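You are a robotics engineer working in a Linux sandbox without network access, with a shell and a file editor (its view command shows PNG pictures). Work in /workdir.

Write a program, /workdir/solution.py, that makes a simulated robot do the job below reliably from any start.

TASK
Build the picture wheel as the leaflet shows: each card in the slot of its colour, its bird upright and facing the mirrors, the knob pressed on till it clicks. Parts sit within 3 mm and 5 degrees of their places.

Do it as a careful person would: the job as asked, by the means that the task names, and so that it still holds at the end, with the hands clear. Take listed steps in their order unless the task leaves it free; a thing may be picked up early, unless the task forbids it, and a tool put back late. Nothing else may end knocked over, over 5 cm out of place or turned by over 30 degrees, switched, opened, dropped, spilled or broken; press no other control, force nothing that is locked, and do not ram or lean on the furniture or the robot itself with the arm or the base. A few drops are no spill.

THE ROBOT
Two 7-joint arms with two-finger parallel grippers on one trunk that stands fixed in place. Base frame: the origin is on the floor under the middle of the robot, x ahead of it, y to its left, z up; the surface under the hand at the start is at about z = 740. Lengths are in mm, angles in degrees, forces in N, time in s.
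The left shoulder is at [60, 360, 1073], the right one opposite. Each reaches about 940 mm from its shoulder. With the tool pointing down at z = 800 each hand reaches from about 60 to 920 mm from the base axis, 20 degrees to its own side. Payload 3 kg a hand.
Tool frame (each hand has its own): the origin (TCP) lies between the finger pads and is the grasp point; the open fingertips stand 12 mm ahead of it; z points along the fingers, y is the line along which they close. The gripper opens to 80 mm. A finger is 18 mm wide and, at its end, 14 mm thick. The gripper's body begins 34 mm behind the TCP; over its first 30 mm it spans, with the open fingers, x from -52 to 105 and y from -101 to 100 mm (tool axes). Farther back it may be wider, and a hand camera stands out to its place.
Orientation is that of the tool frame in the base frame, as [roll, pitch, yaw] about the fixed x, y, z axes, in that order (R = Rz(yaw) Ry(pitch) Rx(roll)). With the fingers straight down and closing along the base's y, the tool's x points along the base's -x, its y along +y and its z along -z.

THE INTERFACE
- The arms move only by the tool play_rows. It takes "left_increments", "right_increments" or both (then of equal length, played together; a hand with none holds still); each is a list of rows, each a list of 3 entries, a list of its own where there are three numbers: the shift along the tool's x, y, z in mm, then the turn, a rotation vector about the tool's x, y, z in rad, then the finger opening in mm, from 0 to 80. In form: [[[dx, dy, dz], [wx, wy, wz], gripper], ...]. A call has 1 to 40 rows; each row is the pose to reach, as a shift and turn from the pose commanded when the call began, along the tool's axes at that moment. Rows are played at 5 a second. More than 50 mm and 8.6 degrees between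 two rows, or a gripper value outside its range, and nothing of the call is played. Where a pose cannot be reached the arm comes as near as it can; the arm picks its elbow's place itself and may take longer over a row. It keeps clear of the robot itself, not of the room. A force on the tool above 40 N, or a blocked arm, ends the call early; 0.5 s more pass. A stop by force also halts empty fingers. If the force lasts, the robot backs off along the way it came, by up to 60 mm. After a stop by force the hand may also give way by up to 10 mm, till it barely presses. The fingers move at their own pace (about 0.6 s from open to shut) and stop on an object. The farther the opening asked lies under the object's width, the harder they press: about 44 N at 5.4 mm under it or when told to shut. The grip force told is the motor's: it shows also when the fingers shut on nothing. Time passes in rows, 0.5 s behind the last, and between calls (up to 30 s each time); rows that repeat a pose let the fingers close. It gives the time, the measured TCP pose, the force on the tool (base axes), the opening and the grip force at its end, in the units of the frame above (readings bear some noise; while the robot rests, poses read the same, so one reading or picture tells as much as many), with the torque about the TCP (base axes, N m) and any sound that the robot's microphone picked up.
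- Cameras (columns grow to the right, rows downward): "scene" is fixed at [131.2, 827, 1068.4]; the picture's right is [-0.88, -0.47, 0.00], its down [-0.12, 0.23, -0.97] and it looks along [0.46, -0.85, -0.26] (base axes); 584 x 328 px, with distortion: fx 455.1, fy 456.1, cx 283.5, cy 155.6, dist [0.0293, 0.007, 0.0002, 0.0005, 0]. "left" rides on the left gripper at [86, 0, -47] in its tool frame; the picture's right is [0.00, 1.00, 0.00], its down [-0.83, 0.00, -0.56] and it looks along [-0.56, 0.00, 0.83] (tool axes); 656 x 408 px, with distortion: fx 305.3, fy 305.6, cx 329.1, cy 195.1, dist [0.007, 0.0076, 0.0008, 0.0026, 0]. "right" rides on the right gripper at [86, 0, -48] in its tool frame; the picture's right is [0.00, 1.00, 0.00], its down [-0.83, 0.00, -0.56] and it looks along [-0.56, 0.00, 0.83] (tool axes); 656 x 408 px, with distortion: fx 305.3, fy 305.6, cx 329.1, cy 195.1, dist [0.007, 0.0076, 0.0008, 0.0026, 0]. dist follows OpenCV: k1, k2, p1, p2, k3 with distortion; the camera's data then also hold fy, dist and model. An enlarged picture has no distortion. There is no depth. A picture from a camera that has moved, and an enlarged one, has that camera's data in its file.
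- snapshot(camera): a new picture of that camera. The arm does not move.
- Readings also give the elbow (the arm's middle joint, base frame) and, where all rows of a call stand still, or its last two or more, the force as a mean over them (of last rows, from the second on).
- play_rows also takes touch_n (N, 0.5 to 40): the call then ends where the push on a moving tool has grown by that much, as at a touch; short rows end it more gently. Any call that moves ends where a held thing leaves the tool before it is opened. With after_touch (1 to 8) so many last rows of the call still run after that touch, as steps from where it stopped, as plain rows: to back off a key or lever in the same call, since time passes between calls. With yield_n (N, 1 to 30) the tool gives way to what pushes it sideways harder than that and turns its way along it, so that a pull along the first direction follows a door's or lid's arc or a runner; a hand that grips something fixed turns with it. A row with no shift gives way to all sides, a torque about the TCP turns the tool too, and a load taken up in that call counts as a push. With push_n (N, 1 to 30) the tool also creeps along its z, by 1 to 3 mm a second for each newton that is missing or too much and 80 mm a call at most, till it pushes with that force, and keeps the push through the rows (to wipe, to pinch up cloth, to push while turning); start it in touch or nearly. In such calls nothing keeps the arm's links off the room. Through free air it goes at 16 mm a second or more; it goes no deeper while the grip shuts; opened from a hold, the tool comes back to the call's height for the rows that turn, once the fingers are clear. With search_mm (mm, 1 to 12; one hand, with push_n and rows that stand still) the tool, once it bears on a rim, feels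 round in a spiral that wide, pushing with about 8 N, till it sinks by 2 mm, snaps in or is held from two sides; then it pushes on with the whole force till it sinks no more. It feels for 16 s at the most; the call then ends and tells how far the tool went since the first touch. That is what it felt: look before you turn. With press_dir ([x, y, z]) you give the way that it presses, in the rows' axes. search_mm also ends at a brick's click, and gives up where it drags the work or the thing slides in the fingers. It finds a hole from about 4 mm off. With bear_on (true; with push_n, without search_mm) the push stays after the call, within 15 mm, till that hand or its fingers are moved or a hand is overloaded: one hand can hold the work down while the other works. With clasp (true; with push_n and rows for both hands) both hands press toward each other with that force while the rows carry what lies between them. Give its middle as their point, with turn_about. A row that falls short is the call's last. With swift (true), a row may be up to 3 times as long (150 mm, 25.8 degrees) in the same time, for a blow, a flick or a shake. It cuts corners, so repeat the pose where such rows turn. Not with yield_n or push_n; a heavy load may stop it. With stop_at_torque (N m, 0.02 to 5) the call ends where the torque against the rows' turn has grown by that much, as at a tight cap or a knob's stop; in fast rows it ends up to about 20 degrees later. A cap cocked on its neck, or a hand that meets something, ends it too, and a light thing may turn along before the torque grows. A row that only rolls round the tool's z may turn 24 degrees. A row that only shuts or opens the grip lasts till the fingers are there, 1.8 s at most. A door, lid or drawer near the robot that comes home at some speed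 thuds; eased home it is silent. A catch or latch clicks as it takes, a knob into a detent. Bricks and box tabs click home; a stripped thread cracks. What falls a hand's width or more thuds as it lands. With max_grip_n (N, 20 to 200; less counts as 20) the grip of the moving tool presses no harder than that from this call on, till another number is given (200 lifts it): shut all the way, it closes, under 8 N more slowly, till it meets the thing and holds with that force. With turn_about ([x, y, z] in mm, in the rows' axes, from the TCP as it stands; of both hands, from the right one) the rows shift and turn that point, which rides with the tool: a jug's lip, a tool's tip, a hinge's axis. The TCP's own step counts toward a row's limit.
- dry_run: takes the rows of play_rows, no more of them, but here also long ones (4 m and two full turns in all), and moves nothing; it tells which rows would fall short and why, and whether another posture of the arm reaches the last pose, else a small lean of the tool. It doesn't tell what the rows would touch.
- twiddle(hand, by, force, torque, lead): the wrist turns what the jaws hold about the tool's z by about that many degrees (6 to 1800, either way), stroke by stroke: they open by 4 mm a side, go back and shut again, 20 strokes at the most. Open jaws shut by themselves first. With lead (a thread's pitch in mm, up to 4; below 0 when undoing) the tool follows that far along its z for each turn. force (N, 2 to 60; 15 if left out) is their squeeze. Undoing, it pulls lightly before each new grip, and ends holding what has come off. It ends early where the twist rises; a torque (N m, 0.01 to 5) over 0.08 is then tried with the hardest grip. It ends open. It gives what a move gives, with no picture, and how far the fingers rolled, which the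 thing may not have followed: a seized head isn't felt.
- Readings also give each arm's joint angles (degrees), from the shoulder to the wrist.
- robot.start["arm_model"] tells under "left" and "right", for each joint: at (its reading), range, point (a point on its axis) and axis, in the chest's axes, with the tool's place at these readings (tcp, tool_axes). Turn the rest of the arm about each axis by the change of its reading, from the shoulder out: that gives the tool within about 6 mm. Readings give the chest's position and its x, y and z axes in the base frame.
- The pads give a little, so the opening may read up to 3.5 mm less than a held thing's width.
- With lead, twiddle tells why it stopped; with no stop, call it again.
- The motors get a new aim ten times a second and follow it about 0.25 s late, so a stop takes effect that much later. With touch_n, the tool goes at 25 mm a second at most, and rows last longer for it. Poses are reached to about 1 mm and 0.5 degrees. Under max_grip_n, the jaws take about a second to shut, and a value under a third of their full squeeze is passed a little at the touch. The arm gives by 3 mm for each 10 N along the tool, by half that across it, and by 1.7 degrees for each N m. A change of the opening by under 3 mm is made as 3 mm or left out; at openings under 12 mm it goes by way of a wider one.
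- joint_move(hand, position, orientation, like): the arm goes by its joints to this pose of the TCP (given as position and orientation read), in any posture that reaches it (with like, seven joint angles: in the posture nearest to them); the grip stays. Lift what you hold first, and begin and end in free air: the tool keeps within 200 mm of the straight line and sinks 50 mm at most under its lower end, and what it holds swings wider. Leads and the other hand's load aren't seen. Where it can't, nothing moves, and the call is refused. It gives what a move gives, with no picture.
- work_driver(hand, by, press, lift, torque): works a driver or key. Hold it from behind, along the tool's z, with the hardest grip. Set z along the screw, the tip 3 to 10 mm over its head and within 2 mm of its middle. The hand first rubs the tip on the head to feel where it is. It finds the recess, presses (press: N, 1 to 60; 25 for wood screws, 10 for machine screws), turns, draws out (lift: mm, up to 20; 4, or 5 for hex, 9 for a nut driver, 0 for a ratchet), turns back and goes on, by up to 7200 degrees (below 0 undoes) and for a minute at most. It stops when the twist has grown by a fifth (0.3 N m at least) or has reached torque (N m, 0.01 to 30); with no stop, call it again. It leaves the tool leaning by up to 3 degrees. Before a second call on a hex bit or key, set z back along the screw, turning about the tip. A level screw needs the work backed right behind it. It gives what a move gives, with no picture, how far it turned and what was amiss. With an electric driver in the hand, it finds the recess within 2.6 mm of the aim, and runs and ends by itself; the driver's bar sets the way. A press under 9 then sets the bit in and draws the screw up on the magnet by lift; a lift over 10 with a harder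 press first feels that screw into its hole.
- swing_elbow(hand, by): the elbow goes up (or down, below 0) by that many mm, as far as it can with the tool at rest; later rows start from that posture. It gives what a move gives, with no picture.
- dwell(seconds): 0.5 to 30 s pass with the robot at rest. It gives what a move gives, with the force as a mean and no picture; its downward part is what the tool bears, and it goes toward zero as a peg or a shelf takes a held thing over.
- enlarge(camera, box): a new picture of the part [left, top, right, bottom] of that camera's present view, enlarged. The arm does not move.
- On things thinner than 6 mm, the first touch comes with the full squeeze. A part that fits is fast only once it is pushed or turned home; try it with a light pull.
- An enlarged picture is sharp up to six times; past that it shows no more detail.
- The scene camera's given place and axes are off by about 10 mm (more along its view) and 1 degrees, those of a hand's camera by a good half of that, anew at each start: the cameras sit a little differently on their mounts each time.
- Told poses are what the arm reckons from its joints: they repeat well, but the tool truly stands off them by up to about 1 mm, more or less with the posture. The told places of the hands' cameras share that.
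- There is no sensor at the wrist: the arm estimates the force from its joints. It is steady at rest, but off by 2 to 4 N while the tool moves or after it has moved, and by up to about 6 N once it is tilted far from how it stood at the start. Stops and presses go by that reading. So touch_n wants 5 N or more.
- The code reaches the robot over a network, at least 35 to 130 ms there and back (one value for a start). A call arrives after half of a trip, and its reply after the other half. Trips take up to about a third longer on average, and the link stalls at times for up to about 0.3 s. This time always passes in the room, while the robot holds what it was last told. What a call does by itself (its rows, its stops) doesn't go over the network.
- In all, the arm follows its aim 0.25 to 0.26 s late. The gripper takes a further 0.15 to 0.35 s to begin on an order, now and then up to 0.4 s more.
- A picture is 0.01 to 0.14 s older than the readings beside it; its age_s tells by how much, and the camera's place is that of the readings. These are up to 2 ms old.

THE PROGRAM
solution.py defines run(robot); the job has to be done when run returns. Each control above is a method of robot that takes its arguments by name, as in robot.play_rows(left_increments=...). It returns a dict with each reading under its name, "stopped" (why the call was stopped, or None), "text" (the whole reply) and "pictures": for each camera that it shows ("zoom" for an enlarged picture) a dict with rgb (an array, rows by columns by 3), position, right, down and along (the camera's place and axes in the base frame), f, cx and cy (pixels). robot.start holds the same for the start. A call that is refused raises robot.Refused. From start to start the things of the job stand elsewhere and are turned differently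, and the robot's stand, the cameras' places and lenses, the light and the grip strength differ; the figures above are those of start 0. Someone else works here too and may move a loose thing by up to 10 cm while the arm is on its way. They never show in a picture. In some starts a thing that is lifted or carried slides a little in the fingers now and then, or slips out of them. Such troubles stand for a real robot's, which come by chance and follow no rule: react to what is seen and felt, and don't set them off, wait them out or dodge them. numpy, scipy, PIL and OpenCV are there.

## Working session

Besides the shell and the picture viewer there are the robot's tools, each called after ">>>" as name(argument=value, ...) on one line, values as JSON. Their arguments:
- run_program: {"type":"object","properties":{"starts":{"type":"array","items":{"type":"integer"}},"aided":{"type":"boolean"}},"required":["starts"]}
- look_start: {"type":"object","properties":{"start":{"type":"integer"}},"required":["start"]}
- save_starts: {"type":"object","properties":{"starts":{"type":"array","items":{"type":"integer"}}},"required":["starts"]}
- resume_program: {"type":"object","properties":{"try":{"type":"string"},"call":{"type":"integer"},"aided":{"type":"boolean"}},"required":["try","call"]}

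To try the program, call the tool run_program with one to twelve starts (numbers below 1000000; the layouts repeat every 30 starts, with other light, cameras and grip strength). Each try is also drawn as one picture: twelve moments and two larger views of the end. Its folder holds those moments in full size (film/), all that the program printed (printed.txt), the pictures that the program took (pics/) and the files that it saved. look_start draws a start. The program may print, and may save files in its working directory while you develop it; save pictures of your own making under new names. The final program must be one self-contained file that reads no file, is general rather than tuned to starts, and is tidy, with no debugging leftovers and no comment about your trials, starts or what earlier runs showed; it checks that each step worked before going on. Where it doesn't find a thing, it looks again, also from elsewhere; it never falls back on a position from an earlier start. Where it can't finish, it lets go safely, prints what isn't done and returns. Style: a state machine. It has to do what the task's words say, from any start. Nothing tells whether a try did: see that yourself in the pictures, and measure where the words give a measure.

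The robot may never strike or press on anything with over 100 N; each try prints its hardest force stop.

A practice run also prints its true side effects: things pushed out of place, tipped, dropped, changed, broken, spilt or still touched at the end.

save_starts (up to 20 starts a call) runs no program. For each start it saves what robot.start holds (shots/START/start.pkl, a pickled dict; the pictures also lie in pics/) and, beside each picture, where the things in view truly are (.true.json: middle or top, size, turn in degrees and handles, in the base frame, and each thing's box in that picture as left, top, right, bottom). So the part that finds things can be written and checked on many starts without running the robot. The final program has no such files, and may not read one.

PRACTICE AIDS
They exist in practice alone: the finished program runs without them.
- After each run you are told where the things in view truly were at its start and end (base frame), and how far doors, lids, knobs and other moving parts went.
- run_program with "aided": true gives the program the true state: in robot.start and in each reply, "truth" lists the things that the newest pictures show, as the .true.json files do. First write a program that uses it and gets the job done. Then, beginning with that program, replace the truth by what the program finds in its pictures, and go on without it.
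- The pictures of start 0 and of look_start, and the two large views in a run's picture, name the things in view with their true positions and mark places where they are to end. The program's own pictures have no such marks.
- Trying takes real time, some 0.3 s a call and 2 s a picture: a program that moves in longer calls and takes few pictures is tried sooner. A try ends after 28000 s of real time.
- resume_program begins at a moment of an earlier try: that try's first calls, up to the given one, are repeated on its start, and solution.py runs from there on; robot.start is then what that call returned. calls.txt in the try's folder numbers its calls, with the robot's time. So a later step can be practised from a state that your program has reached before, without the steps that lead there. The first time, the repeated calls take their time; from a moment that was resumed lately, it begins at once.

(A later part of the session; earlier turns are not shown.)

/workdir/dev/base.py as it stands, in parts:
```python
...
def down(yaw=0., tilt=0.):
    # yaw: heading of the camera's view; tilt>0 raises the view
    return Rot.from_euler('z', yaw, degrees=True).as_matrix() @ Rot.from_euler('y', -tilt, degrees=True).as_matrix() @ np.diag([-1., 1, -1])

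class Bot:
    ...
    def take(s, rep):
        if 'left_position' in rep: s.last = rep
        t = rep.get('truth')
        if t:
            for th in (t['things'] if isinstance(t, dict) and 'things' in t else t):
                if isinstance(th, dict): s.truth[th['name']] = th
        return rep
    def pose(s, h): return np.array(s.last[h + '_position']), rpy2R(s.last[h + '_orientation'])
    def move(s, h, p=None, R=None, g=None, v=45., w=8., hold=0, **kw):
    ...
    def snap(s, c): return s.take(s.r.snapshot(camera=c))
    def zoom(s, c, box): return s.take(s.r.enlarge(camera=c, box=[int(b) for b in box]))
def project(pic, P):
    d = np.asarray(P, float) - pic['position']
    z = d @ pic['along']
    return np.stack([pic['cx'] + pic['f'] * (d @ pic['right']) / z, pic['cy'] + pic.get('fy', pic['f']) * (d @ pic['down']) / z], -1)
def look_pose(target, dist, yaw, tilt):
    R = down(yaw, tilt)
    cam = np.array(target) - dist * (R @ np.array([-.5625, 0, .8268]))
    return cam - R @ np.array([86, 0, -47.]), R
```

>>> run_program(starts=[0], aided=true)

```text
start 0: the program ran to its end; ended at 4 s after 13 calls; force stops 0; side effects: none; picture: runs/004_start0/film.png
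truly, at the start (base frame, mm): walnut wheel foot middle [531.0, 58.0, 799.0], turned 46.0 degrees; brass bearing middle [464.0, 347.0, 753.0], turned -64.0 degrees; slotted platter middle [625.0, 348.0, 762.0], turned -46.0 degrees; mirror drum middle [623.0, -138.0, 779.0], turned -11.0 degrees; red bird card middle [551.0, -157.0, 774.0], turned -84.0 degrees; orange bird card middle [487.0, -218.0, 774.0], turned -84.0 degrees; yellow bird card middle [562.0, -264.0, 774.0], turned -84.0 degrees; green bird card middle [476.0, -110.0, 774.0], turned -84.0 degrees; teal bird card middle [492.0, -271.0, 774.0], turned -84.0 degrees; blue bird card middle [556.0, -211.0, 774.0], turned -84.0 degrees; purple bird card middle [481.0, -164.0, 774.0], turned -84.0 degrees; pink bird card middle [545.0, -103.0, 774.0], turned -84.0 degrees; ball knob middle [389.0, -161.0, 751.0], turned 48.0 degrees; platter board middle [590.0, 349.0, 750.0], turned -91.0 degrees; bird card board middle [578.0, -181.0, 748.0], turned -84.0 degrees
truly, at the end (base frame, mm): walnut wheel foot middle [531.0, 58.0, 799.0], turned 46.0 degrees; brass bearing middle [464.0, 347.0, 753.0], turned -64.0 degrees; slotted platter middle [625.0, 348.0, 762.0], turned -46.0 degrees; mirror drum middle [623.0, -138.0, 779.0], turned -11.0 degrees; red bird card middle [551.0, -157.0, 774.0], turned -84.0 degrees; orange bird card middle [487.0, -218.0, 774.0], turned -84.0 degrees; yellow bird card middle [562.0, -264.0, 774.0], turned -84.0 degrees; green bird card middle [476.0, -110.0, 774.0], turned -84.0 degrees; teal bird card middle [492.0, -271.0, 774.0], turned -84.0 degrees; blue bird card middle [556.0, -211.0, 774.0], turned -84.0 degrees; purple bird card middle [481.0, -164.0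, 774.0], turned -84.0 degrees; pink bird card middle [545.0, -103.0, 774.0], turned -84.0 degrees; ball knob middle [389.0, -161.0, 751.0], turned 48.0 degrees; bird card board middle [578.0, -181.0, 748.0], turned -84.0 degrees; picture wheel leaflet middle [920.0, 41.0, 873.0], turned -91.0 degrees; platter board middle [590.0, 349.0, 750.0], turned -91.0 degrees
 'blue bird card', 'centre': [556.0, -211.0, 774.0], 'size': [40.0, 3.0, 52.0], 'yaw': -84.0, 'tilt': 0, 'foot_top_z': [748.0, 800.0]}, {'name': 'purple bird card', 'centre': [481.0, -164.0, 774.0], 'size': [40.0, 3.0, 52.0], 'yaw': -84.0, 'tilt': 0, 'foot_top_z': [748.0, 800.0]}, {'name': 'pink bird card', 'centre': [545.0, -103.0, 774.0], 'size': [40.0, 3.0, 52.0], 'yaw': -84.0, 'tilt': 0, 'foot_top_z': [748.0, 800.0]}, {'name': 'ball knob', 'centre': [389.0, -161.0, 751.0], 'size': [24.0, 24.0, 23.0], 'yaw': 48.0, 'tilt': 78, 'foot_top_z': [735.0, 768.0]}, {'name': 'platter board', 'centre': [590.0, 349.0, 750.0], 'size': [200.0, 260.0, 20.0], 'yaw': -91.0, 'tilt': 0, 'foot_top_z': [740.0, 760.0]}, {'name': 'bird card board', 'centre': [578.0, -181.0, 748.0], 'size': [220.0, 260.0, 17.0], 'yaw': -84.0, 'tilt': 0, 'foot_top_z': [740.0, 757.0]}]
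clock: 1.8
left_position: [519.7, 59.8, 999.8]
left_orientation: [179.8, 34.8, 179.9]
left_wrist_force: [-1.2, 1.9, -0.9]
left_wrist_torque: [-0.18, -0.42, 0.19]
left_grip_width: 80.0
left_gripper_force: 0.0
left_joint angles: [18.1, -1.5, 14.6, 138.9, -56.4, 21.5, 82.4]
left_elbow: [122.0, 318.0, 1391.1]
right_position: [437.3, -362.9, 1079.7]
right_orientation: [180.0, 0.0, -179.8]
right_wrist_force: [-0.8, -0.3, -0.6]
right_wrist_torque: [0.01, -0.06, -0.02]
right_grip_width: 80.0
right_gripper_force: 0.1
right_joint angles: [-0.1, -30.7, -0.3, 147.6, -0.2, 63.2, -0.4]
right_elbow: [-31.0, -359.9, 1387.0]
left joints allow a turn about the tool's z of: [290.0, -30.0]
chest position: [-0.2, 0.1, 1073.1]
chest axes: [[1.0, 0.0, 0.0001], [0.0, 1.0, -0.0001], [-0.0001, 0.0001, 1.0]] dict_keys(['stopped', 'text', 'clock', 'left_position', 'left_orientation', 'left_wrist_force', 'left_wrist_torque', 'left_grip_width', 'left_gripper_force', 'left_joint angles', 'left_elbow', 'right_position', 'right_orientation', 'right_wrist_force', 'right_wrist_torque', 'right_grip_width', 'right_gripper_force', 'right_joint angles', 'right_elbow', "left joints allow a turn about the tool's z of", 'chest position', 'chest axes', 'truth', 'pictures']) dict_keys([])
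taken dict_keys(['stopped', 'text', 'taken', 'truth', 'pictures'])
3.31 times; it has an f, cx and cy of its own {'zoom': {'position': array([501.2,  39.3, 978.3]), 'right': array([-0.0012,  1.    , -0.0056]), 'down': array([0.4294, 0.0056, 0.9031]), 'along': array([ 0.9031, -0.0014, -0.4294]), 'f': 1009.2, 'cx': -293.0, 'cy': -15.2, 'age_s': 0.067, 'rgb': (412, 656, 3)}}
```

```bash
cd /workdir; ls runs/004_start0 runs/004_start0/pics; cat runs/004_start0/calls.txt | cut -c1-200; cat > dev/mont.py <<'E'
import sys
from PIL import Image
out,cols,sc=sys.argv[1],int(sys.argv[2]),float(sys.argv[3])
ims=[Image.open(f).convert('RGB') for f in sys.argv[4:]]
ims=[i.resize((int(i.width*sc),int(i.height*sc)),Image.LANCZOS) for i in ims]
w=max(i.width for i in ims);h=max(i.height for i in ims)
W=Image.new('RGB',(w*cols,h*((len(ims)+cols-1)//cols)))
for k,i in enumerate(ims): W.paste(i,(w*(k%cols),h*(k//cols)))
W.save(out)
E
python3 dev/mont.py tmp/a.png 2 1 runs/004_start0/pics/*left.png
```

```text
runs/004_start0:
calls.txt
film
film.png
pics
printed.txt
solution.py

runs/004_start0/pics:
000_left.json
000_left.png
000_right.json
000_right.png
000_scene.json
000_scene.png
002_left.json
002_left.png
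004_left.json
004_left.png
005_zoom.json
005_zoom.png
006_zoom.json
006_zoom.png
007_zoom.json
007_zoom.png
008_zoom.json
008_zoom.png
009_zoom.json
009_zoom.png
010_zoom.json
010_zoom.png
011_zoom.json
011_zoom.png
012_zoom.json
012_zoom.png
013_zoom.json
013_zoom.png
1 1.8 s play_rows
2 1.9 s snapshot
3 2.9 s play_rows
4 3.0 s snapshot
5 3.1 s enlarge
6 3.3 s enlarge
7 3.4 s enlarge
8 3.5 s enlarge
9 3.6 s enlarge
10 3.7 s enlarge
11 3.8 s enlarge
12 4.0 s enlarge
13 4.1 s enlarge
```

View /workdir/tmp/a.png

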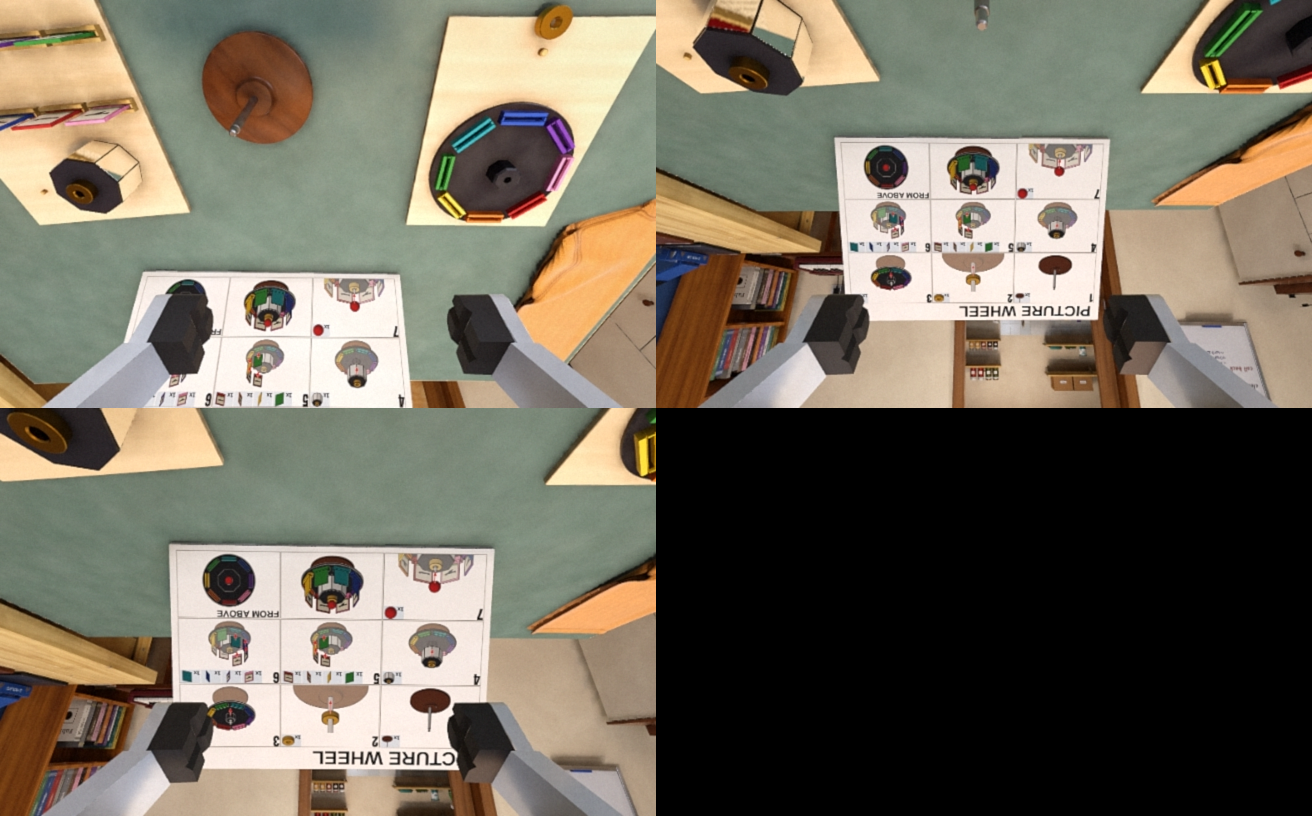

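```bash
cd /workdir; cat > dev/ex1.py <<'E'
def zoom_at(b, h, P, r):
    pic = b.snap(h)['pictures'][h]
    u, v = project(pic, P); z = (np.array(P) - pic['position']) @ pic['along']
    hh = max(34, r * pic['f'] / z); ww = hh * 1.6
    return b.zoom(h, [max(0, u - ww), max(0, v - hh), min(656, u + ww), min(408, v + hh)])
def run(robot):
    b = Bot(robot)
    T = {k: np.array(v['centre']) for k, v in b.truth.items()}
    b.move('left', [600, 40, 1010], down(0, 30))
    for v in (290, 240, 172):
        for u in (430, 330, 225):
            if v == 290 and u == 430: b.move('left', [600, 40, 1040], down(0, 30))
            if v == 240 and u == 430: b.move('left', [600, 40, 980], down(0, 30))
            vv = v - 35 if v == 290 else v
            b.zoom('left', [u - 64, vv - 42, u + 64, vv + 38])
    # spindle
    F = T['walnut wheel foot']
    b.move('left', [450, 58, 1000], down(0, 10))
    b.move('left', *look_pose(F, 260, 0, 30)); zoom_at(b, 'left', F, 70); zoom_at(b, 'left', F + [0, 0, 50], 20)
    b.move('left', [450, 200, 1000], down(0, 0))
    P = T['brass bearing']
    b.move('left', *look_pose(P, 170, 0, -10)); zoom_at(b, 'left', P, 25)
    P = T['slotted platter']
    b.move('left', *look_pose(P, 250, 0, 10)); zoom_at(b, 'left', P, 70);  zoom_at(b, 'left', P, 25); zoom_at(b, 'left', P - [70, 0, 0], 25)
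    b.move('left', *look_pose(P, 250, 0, -34)); zoom_at(b, 'left', P, 90);  zoom_at(b, 'left', P, 25); zoom_at(b, 'left', P - [70, 0, 0], 25)
    b.move('left', [450, 300, 1000], down(0, 0))
    P = T['mirror drum']
    b.move('right', *look_pose(P, 230, 0, 10)); zoom_at(b, 'right', P, 50)
    b.move('right', *look_pose(P, 230, 0, -34)); zoom_at(b, 'right', P, 50)
    P = T['purple bird card']
    b.move('right', *look_pose(P + [0, -30, 0], 230, 0, 15)); zoom_at(b, 'right', P + [30, -30, 0], 80); zoom_at(b, 'right', P, 35)
    P = T['ball knob']
    b.move('right', [400, -160, 950], down(0, 0))
    b.move('right', *look_pose(P, 180, 0, -20)); zoom_at(b, 'right', P, 20)
    b.move('right', *look_pose(P, 180, -50, 0)); zoom_at(b, 'right', P, 20)
    b.move('right', *look_pose(P, 180, 50, 0)); zoom_at(b, 'right', P, 20)
E
cat dev/base.py dev/ex1.py > solution.py
```

```text
(no output)
```

>>> run_program(starts=[0], aided=true)

```text
start 0: the program ran to its end; ended at 33 s after 58 calls; force stops 0; side effects: none; picture: runs/005_start0/film.png
truly, at the start (base frame, mm): walnut wheel foot middle [531.0, 58.0, 799.0], turned 46.0 degrees; brass bearing middle [464.0, 347.0, 753.0], turned -64.0 degrees; slotted platter middle [625.0, 348.0, 762.0], turned -46.0 degrees; mirror drum middle [623.0, -138.0, 779.0], turned -11.0 degrees; red bird card middle [551.0, -157.0, 774.0], turned -84.0 degrees; orange bird card middle [487.0, -218.0, 774.0], turned -84.0 degrees; yellow bird card middle [562.0, -264.0, 774.0], turned -84.0 degrees; green bird card middle [476.0, -110.0, 774.0], turned -84.0 degrees; teal bird card middle [492.0, -271.0, 774.0], turned -84.0 degrees; blue bird card middle [556.0, -211.0, 774.0], turned -84.0 degrees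; purple bird card middle [481.0, -164.0, 774.0], turned -84.0 degrees; pink bird card middle [545.0, -103.0, 774.0], turned -84.0 degrees; ball knob middle [389.0, -161.0, 751.0], turned 48.0 degrees; platter board middle [590.0, 349.0, 750.0], turned -91.0 degrees; bird card board middle [578.0, -181.0, 748.0], turned -84.0 degrees
truly, at the end (base frame, mm): walnut wheel foot middle [531.0, 58.0, 799.0], turned 46.0 degrees; brass bearing middle [464.0, 347.0, 753.0], turned -64.0 degrees; slotted platter middle [625.0, 348.0, 762.0], turned -46.0 degrees; mirror drum middle [623.0, -138.0, 779.0], turned -11.0 degrees; red bird card middle [551.0, -157.0, 774.0], turned -84.0 degrees; orange bird card middle [487.0, -218.0, 774.0], turned -84.0 degrees; yellow bird card middle [562.0, -264.0, 774.0], turned -84.0 degrees; green bird card middle [476.0, -110.0, 774.0], turned -84.0 degrees; teal bird card middle [492.0, -271.0, 774.0], turned -84.0 degrees; blue bird card middle [556.0, -211.0, 774.0], turned -84.0 degrees; purple bird card middle [481.0, -164.0, 774.0], turned -84.0 degrees; pink bird card middle [545.0, -103.0, 774.0], turned -84.0 degrees; ball knob middle [389.0, -161.0, 751.0], turned 48.0 degrees; bird card board middle [578.0, -181.0, 748.0], turned -84.0 degrees; platter board middle [590.0, 349.0, 750.0], turned -91.0 degrees
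```

```bash
cd /workdir; Z=(runs/005_start0/pics/*zoom.png); echo ${Z[@]} | sed 's#runs/005_start0/pics/##g'; python3 dev/mont.py tmp/a.png 3 1 ${Z[@]:0:9}; python3 -c "
from PIL import Image
im=Image.open('tmp/a.png');W=Image.new('RGB',im.size);w,h=im.width//3,im.height//3
for k in range(9):
    b=(w*(k%3),h*(k//3),w*(k%3+1),h*(k//3+1));W.paste(im.crop(b).rotate(180),b[:2])
W.save('tmp/a.png')"; python3 dev/mont.py tmp/b.png 3 1 ${Z[@]:9:9}; python3 dev/mont.py tmp/c.png 3 1 ${Z[@]:18:9}
```

```text
003_zoom.png 004_zoom.png 005_zoom.png 007_zoom.png 008_zoom.png 009_zoom.png 010_zoom.png 011_zoom.png 012_zoom.png 017_zoom.png 019_zoom.png 024_zoom.png 027_zoom.png 029_zoom.png 031_zoom.png 034_zoom.png 036_zoom.png 038_zoom.png 043_zoom.png 046_zoom.png 050_zoom.png 052_zoom.png 056_zoom.png 060_zoom.png 063_zoom.png
```

View /workdir/tmp/a.png

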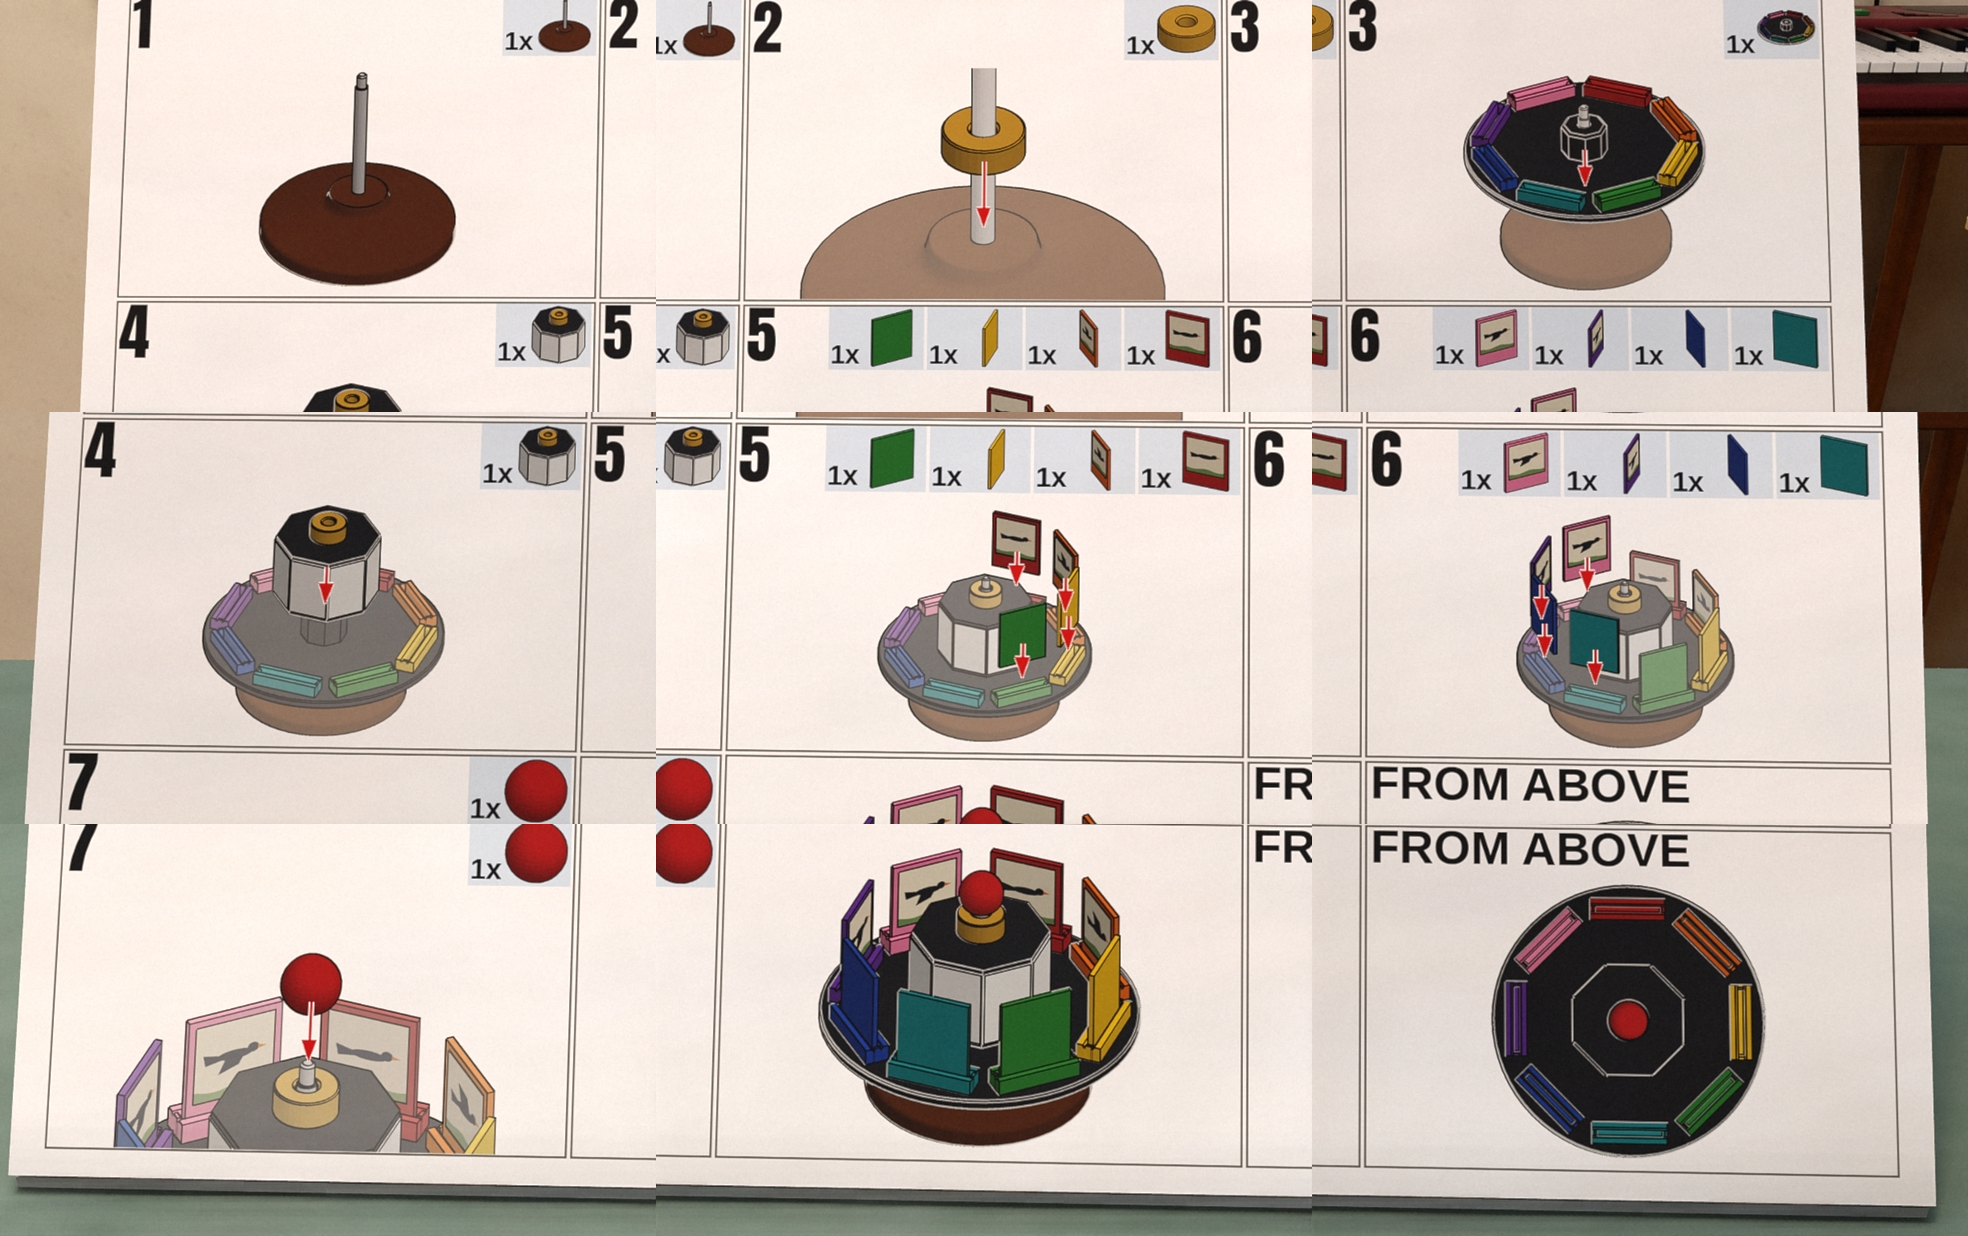

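View /workdir/tmp/b.png

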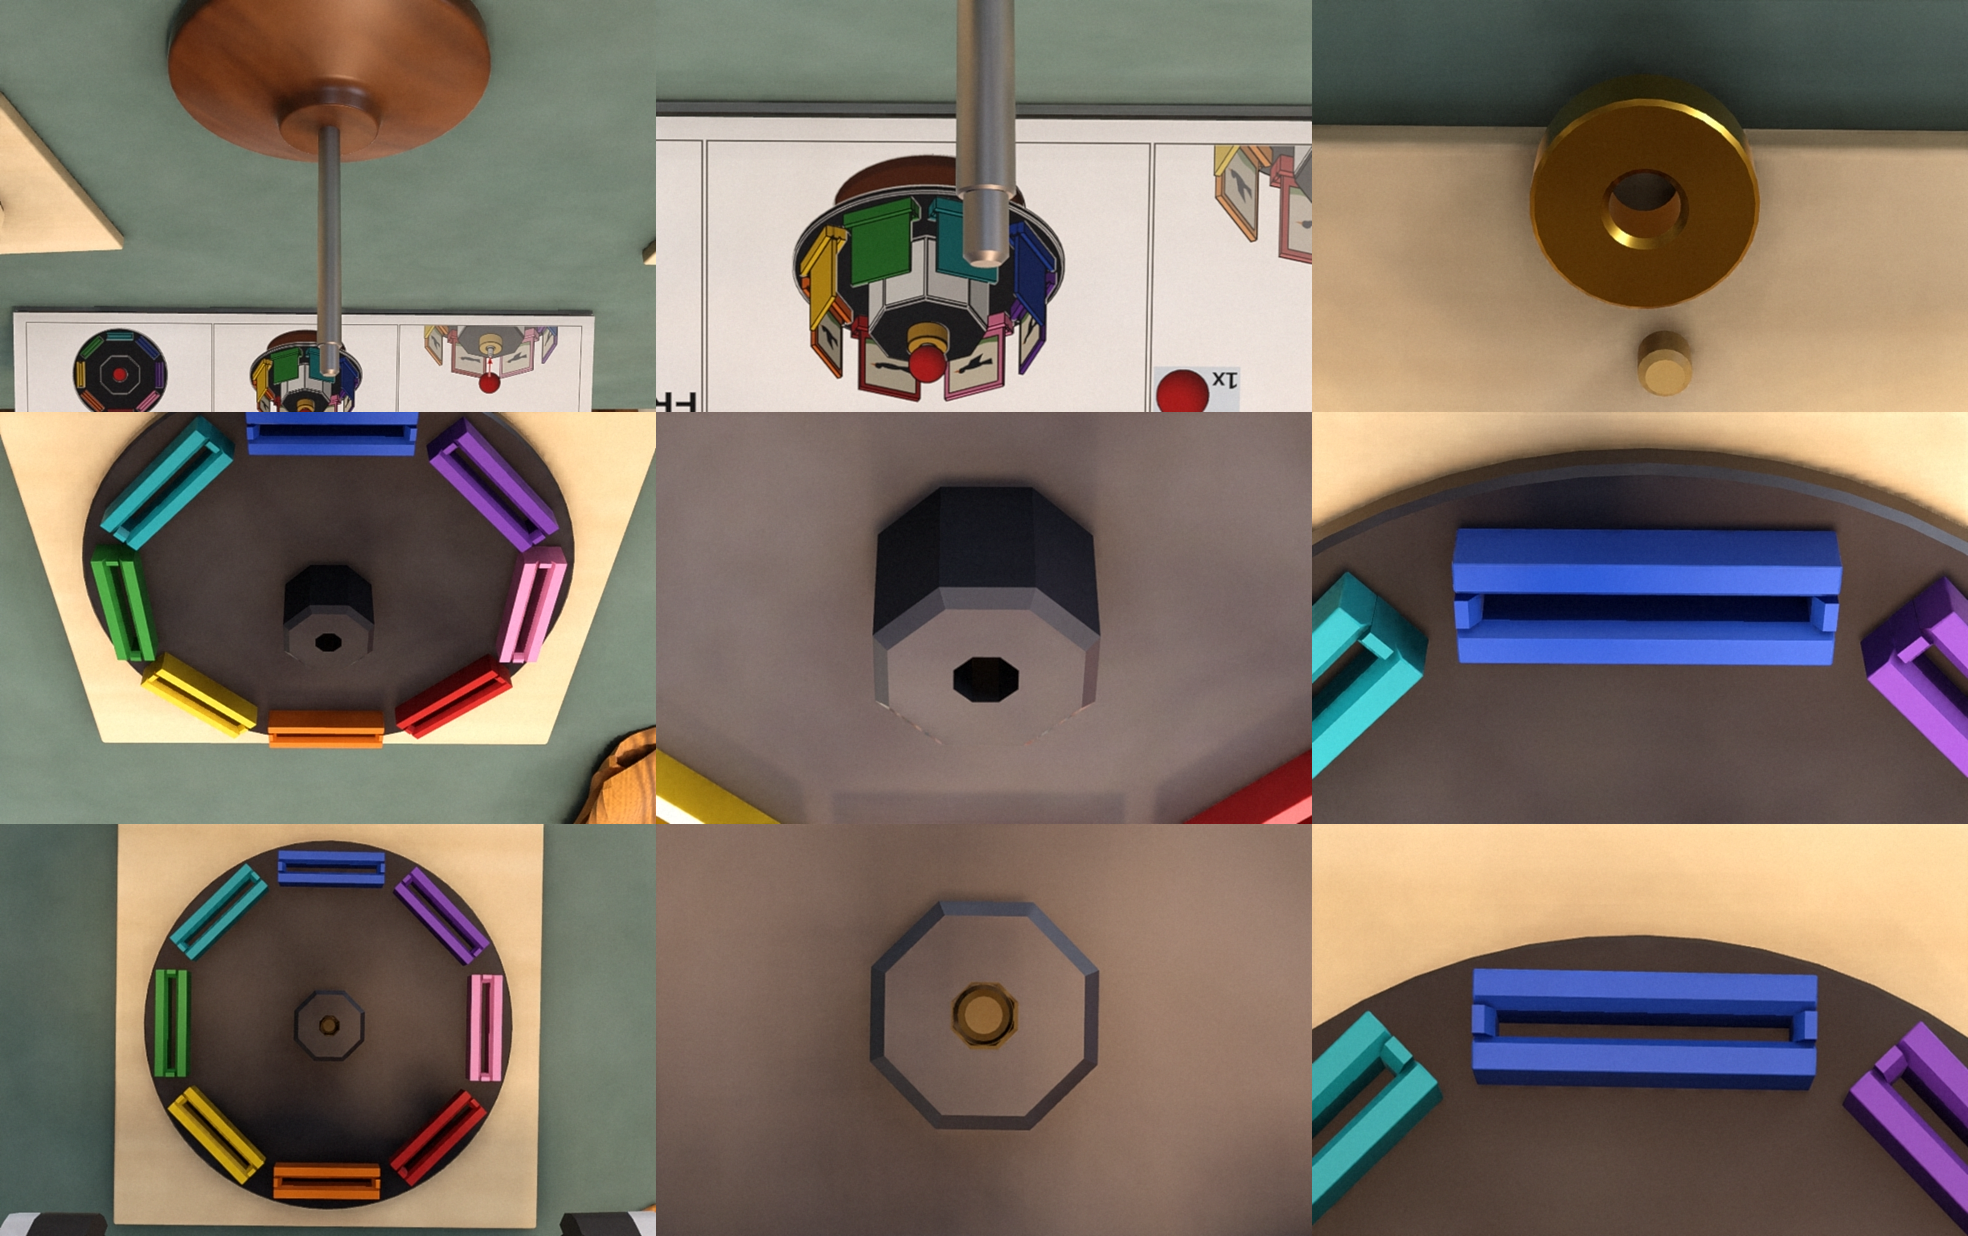

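View /workdir/tmp/c.png

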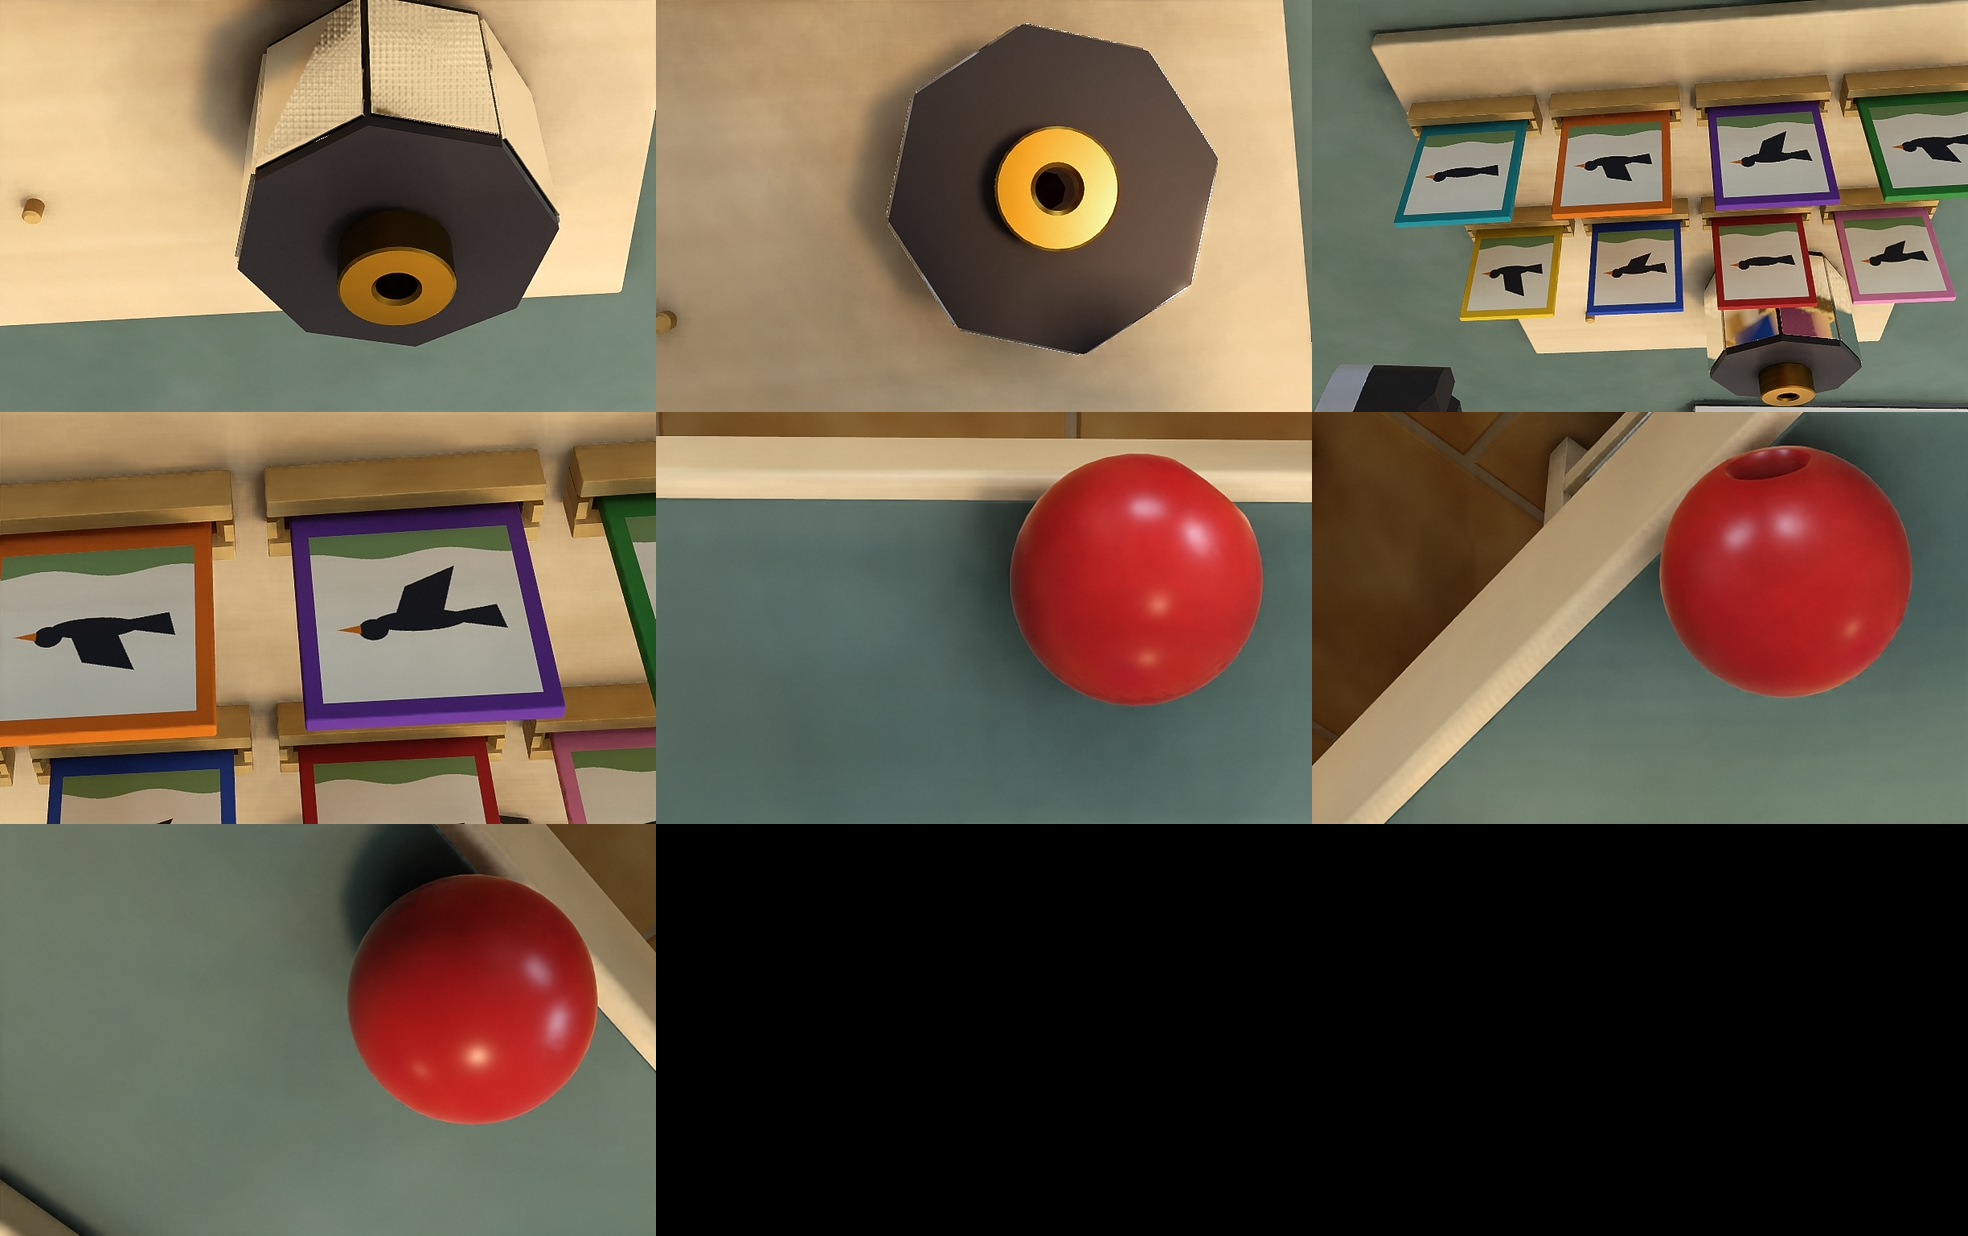

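```bash
cd /workdir
cat > dev/ex2.py <<'E'
def zoom_at(b, h, P, r):
    from scipy.spatial.transform import Rotation as Rot
    p, R = b.pose(h)
    pic = dict(position=p + R @ [86, 0, -47], right=R @ [0, 1, 0], down=R @ [-.8268, 0, -.5625], along=R @ [-.5625, 0, .8268], f=305., cx=329, cy=195)
    u, v = project(pic, P); z = (np.array(P) - pic['position']) @ pic['along']
    hh = min(200, max(34, r * pic['f'] / z)); ww = hh * 1.6
    u = np.clip(u, ww, 656 - ww); v = np.clip(v, hh, 408 - hh)
    return b.zoom(h, [u - ww, v - hh, u + ww, v + hh])
def say(b, r, h, tag):
    extra = [l for l in r['text'].split('\n') if not l.startswith(('left_', 'right_', 'chest', 'clock')) and 'joints allow' not in l]
    print(tag, r['clock'], r[h + '_position'], r[h + '_orientation'], 'F', r[h + '_wrist_force'], 'w', r[h + '_grip_width'], r[h + '_gripper_force'], 'j7', r[h + '_joint angles'][6], r['stopped'], extra)
def tr(b, n):
    t = b.truth[n]; print('   ', n, t['centre'], t['yaw'], t['tilt'], t['foot_top_z']); return np.array(t['centre']), t['yaw']
def run(robot):
    b = Bot(robot)
    def mv(h, tag, *a, **k):
        r = b.move(h, *a, **k); say(b, r, h, tag); return r
    F, _ = tr(b, 'walnut wheel foot'); B, _ = tr(b, 'brass bearing'); P, py = tr(b, 'slotted platter')
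    top = np.array([F[0], F[1], 859.])
    mv('right', 'obs', *look_pose(top, 330, 90, 40))
    mv('left', 'above', B + [0, 0, 150], down(0), g=50); zoom_at(b, 'left', B, 30)
    mv('left', 'at', [B[0], B[1], 761.5], v=25, hold=1); b.snap('left')
    mv('left', 'shut', g=0, max_grip_n=30)
    mv('left', 'lift', [B[0], B[1], 920]); b.snap('left')
    mv('left', 'over', top + [0, 0, 25], down(0), hold=1); b.snap('left'); zoom_at(b, 'right', top + [0, 0, 60], 130); tr(b, 'brass bearing')
    mv('left', 'down', top + [0, 0, -29], v=5, touch_n=8); zoom_at(b, 'right', top, 60); tr(b, 'brass bearing')
    mv('left', 'open', g=40); zoom_at(b, 'right', top - [0, 0, 50], 70); tr(b, 'brass bearing')
    mv('left', 'up', top + [0, 0, 60])
    mv('left', 'above', P + [0, 0, 150], down(0), g=50); b.snap('left');  P, py = tr(b, 'slotted platter')
    y = (py + 22.5) % 45 - 22.5
    mv('left', 'at', [P[0], P[1], 773], down(y), v=25, hold=1); b.snap('left')
    mv('left', 'shut', g=0, max_grip_n=50)
    mv('left', 'lift', [P[0], P[1], 920]); b.snap('left'); say(b, b.take(robot.dwell(seconds=.5)), 'left', 'dwell')
    mv('left', 'over', top + [0, 0, 40], down(0), hold=1); b.snap('left'); zoom_at(b, 'right', top, 80); tr(b, 'slotted platter')
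    mv('left', 'down', top + [0, 0, -29], v=5, touch_n=8); zoom_at(b, 'right', top, 80); tr(b, 'slotted platter')
    mv('left', 'open', g=40); zoom_at(b, 'right', top - [0, 0, 50], 70); tr(b, 'slotted platter')
    mv('left', 'up', top + [0, 0, 80]); b.snap('left'); P, py = tr(b, 'slotted platter'); F, _ = tr(b, 'walnut wheel foot')
    top = np.array([F[0], F[1], 859.])
    mv('left', 'away', top + [0, 200, 120])
    mv('left', 'obs', *look_pose(top, 330, -90, 40))
    D, dy = tr(b, 'mirror drum')
    y = (dy + 22.5) % 45 - 22.5
    mv('right', 'up', b.pose('right')[0] + [0, 0, 60])
    mv('right', 'above', D + [0, 0, 150], down(y), g=80); b.snap('right')
    mv('right', 'at', [D[0], D[1], 796], down(y), v=25, hold=1); b.snap('right')
    mv('right', 'shut', g=0, max_grip_n=40)
    mv('right', 'lift', [D[0], D[1], 940]); b.snap('right'); say(b, b.take(robot.dwell(seconds=.5)), 'right', 'dwell')
    y = (py + 22.5) % 45 - 22.5
    mv('right', 'over', top + [0, 0, 60], down(y), hold=1); b.snap('right'); zoom_at(b, 'left', top + [0, 0, 60], 130); tr(b, 'mirror drum')
    mv('right', 'down', top + [0, 0, -30], v=5, touch_n=8); zoom_at(b, 'left', top, 80); tr(b, 'mirror drum')
    mv('right', 'open', g=80); zoom_at(b, 'left', top - [0, 0, 50], 70); tr(b, 'mirror drum'); P, py = tr(b, 'slotted platter')
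    mv('right', 'up', top + [0, 0, 80]); b.snap('right'); P, py = tr(b, 'slotted platter'); tr(b, 'walnut wheel foot')
E
cat dev/base.py dev/ex2.py > solution.py
```

```text
(no output)
```

>>> run_program(starts=[0], aided=true)

```text
start 0: the program ran to its end; ended at 64 s after 53 calls; force stops 0; side effects: none; picture: runs/006_start0/film.png
truly, at the start (base frame, mm): walnut wheel foot middle [531.0, 58.0, 799.0], turned 46.0 degrees; brass bearing middle [464.0, 347.0, 753.0], turned -64.0 degrees; slotted platter middle [625.0, 348.0, 762.0], turned -46.0 degrees; mirror drum middle [623.0, -138.0, 779.0], turned -11.0 degrees; red bird card middle [551.0, -157.0, 774.0], turned -84.0 degrees; orange bird card middle [487.0, -218.0, 774.0], turned -84.0 degrees; yellow bird card middle [562.0, -264.0, 774.0], turned -84.0 degrees; green bird card middle [476.0, -110.0, 774.0], turned -84.0 degrees; teal bird card middle [492.0, -271.0, 774.0], turned -84.0 degrees; blue bird card middle [556.0, -211.0, 774.0], turned -84.0 degrees; purple bird card middle [481.0, -164.0, 774.0], turned -84.0 degrees; pink bird card middle [545.0, -103.0, 774.0], turned -84.0 degrees; ball knob middle [389.0, -161.0, 751.0], turned 48.0 degrees; platter board middle [590.0, 349.0, 750.0], turned -91.0 degrees; bird card board middle [578.0, -181.0, 748.0], turned -84.0 degrees
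truly, at the end (base frame, mm): walnut wheel foot middle [531.0, 58.0, 799.0], turned 46.0 degrees; slotted platter middle [531.0, 58.0, 794.0], turned -44.0 degrees; mirror drum middle [531.0, 58.0, 817.0], turned 1.0 degrees; red bird card middle [551.0, -157.0, 774.0], turned -84.0 degrees; orange bird card middle [487.0, -218.0, 774.0], turned -84.0 degrees; yellow bird card middle [562.0, -264.0, 774.0], turned -84.0 degrees; green bird card middle [476.0, -110.0, 774.0], turned -84.0 degrees; teal bird card middle [492.0, -271.0, 774.0], turned -84.0 degrees; blue bird card middle [556.0, -211.0, 774.0], turned -84.0 degrees; purple bird card middle [481.0, -164.0, 774.0], turned -84.0 degrees; pink bird card middle [545.0, -103.0, 774.0], turned -84.0 degrees; ball knob middle [389.0, -161.0, 751.0], turned 48.0 degrees; platter board middle [590.0, 349.0, 750.0], turned -91.0 degrees; bird card board middle [578.0, -181.0, 748.0], turned -84.0 degrees; picture wheel leaflet middle [920.0, 41.0, 873.0], turned -91.0 degrees
.5 [531.3, 58.2, 830.5] [-179.8, 0.1, -179.9] F [-1.4, 0.5, 0.1] w 29.8 44.0 j7 35.3 None []
    slotted platter [532.0, 58.0, 820.0] -44.0 0 [805.0, 835.0]
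open 35.8 [531.3, 58.2, 830.7] [-179.8, 0.1, -179.9] F [-1.3, 0.6, 1.3] w 39.8 0.1 j7 35.3 None []
    slotted platter [531.0, 58.0, 794.0] -44.0 0 [780.0, 808.0]
up 37.1 [531.4, 58.0, 938.6] [-179.8, 0.1, -179.9] F [-0.9, 1.1, -0.2] w 39.8 0.1 j7 33.9 None []
    slotted platter [531.0, 58.0, 794.0] -44.0 0 [780.0, 808.0]
    walnut wheel foot [531.0, 58.0, 799.0] 46.0 0 [740.0, 859.0]
away 39.1 [530.2, 257.3, 980.2] [-179.9, 0.0, -180.0] F [-1.3, 0.4, 0.1] w 39.8 0.1 j7 12.4 None []
obs 42.3 [531.1, 279.9, 967.4] [179.6, 39.7, 89.6] F [-1.3, 0.2, 0.9] w 39.8 0.1 j7 -126.5 None []
    mirror drum [623.0, -138.0, 779.0] -11.0 0 [748.0, 810.0]
up 44.1 [530.0, -163.3, 1027.7] [179.8, 40.0, -90.1] F [0.1, -0.4, 0.0] w 80.0 0.1 j7 -109.9 None []
above 47.8 [623.8, -137.8, 929.8] [-179.9, 0.0, 168.9] F [-1.1, 0.3, -0.2] w 80.0 0.1 j7 23.2 None []
at 49.9 [623.3, -137.4, 795.6] [-179.9, 0.1, 169.0] F [-0.7, -0.6, 1.0] w 80.0 0.0 j7 16.9 None []
shut 51.8 [622.9, -137.1, 795.9] [-180.0, 0.1, 169.0] F [-0.5, -0.6, 0.1] w 67.5 43.8 j7 16.9 None []
lift 53.2 [623.1, -139.3, 939.9] [-179.9, 0.1, 169.0] F [-1.6, 1.0, -2.1] w 67.5 44.3 j7 23.7 None []
dwell 54.4 [623.2, -139.4, 939.6] [-180.0, 0.1, 169.0] F [-1.6, 1.1, -2.0] w 67.5 44.6 j7 23.6 None []
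over 56.9 [530.6, 58.4, 919.7] [179.8, 0.1, -178.8] F [-1.1, 0.4, -0.4] w 67.5 44.1 j7 32.7 None []
    mirror drum [531.0, 58.0, 903.0] 1.0 0 [872.0, 934.0]
down 61.3 [531.3, 58.3, 846.1] [179.8, 0.1, -178.8] F [-0.3, 0.0, -0.9] w 67.5 44.4 j7 29.8 stopped in row 18 (right hand): the force on the tool changed by as much as was asked; the commanded pose now lies on the row's line, as far along as the tool got ["stopped in row 18 (right hand): the force on the tool changed by as much as was asked; the commanded pose now lies on the row's line, as far along as the tool got"]
    mirror drum [531.0, 58.0, 829.0] 1.0 0 [798.0, 860.0]
open 62.6 [530.9, 56.8, 846.1] [179.8, 0.1, -178.9] F [-0.5, 0.1, 0.7] w 79.5 0.0 j7 29.8 None []
    mirror drum [531.0, 58.0, 817.0] 1.0 0 [786.0, 848.0]
    slotted platter [531.0, 58.0, 794.0] -44.0 0 [780.0, 808.0]
up 63.9 [530.5, 58.7, 939.3] [179.8, 0.1, -178.8] F [0.2, 0.3, -0.3] w 79.5 0.1 j7 33.2 None []
    slotted platter [531.0, 58.0, 794.0] -44.0 0 [780.0, 808.0]
    walnut wheel foot [531.0, 58.0, 799.0] 46.0 0 [740.0, 859.0]
```

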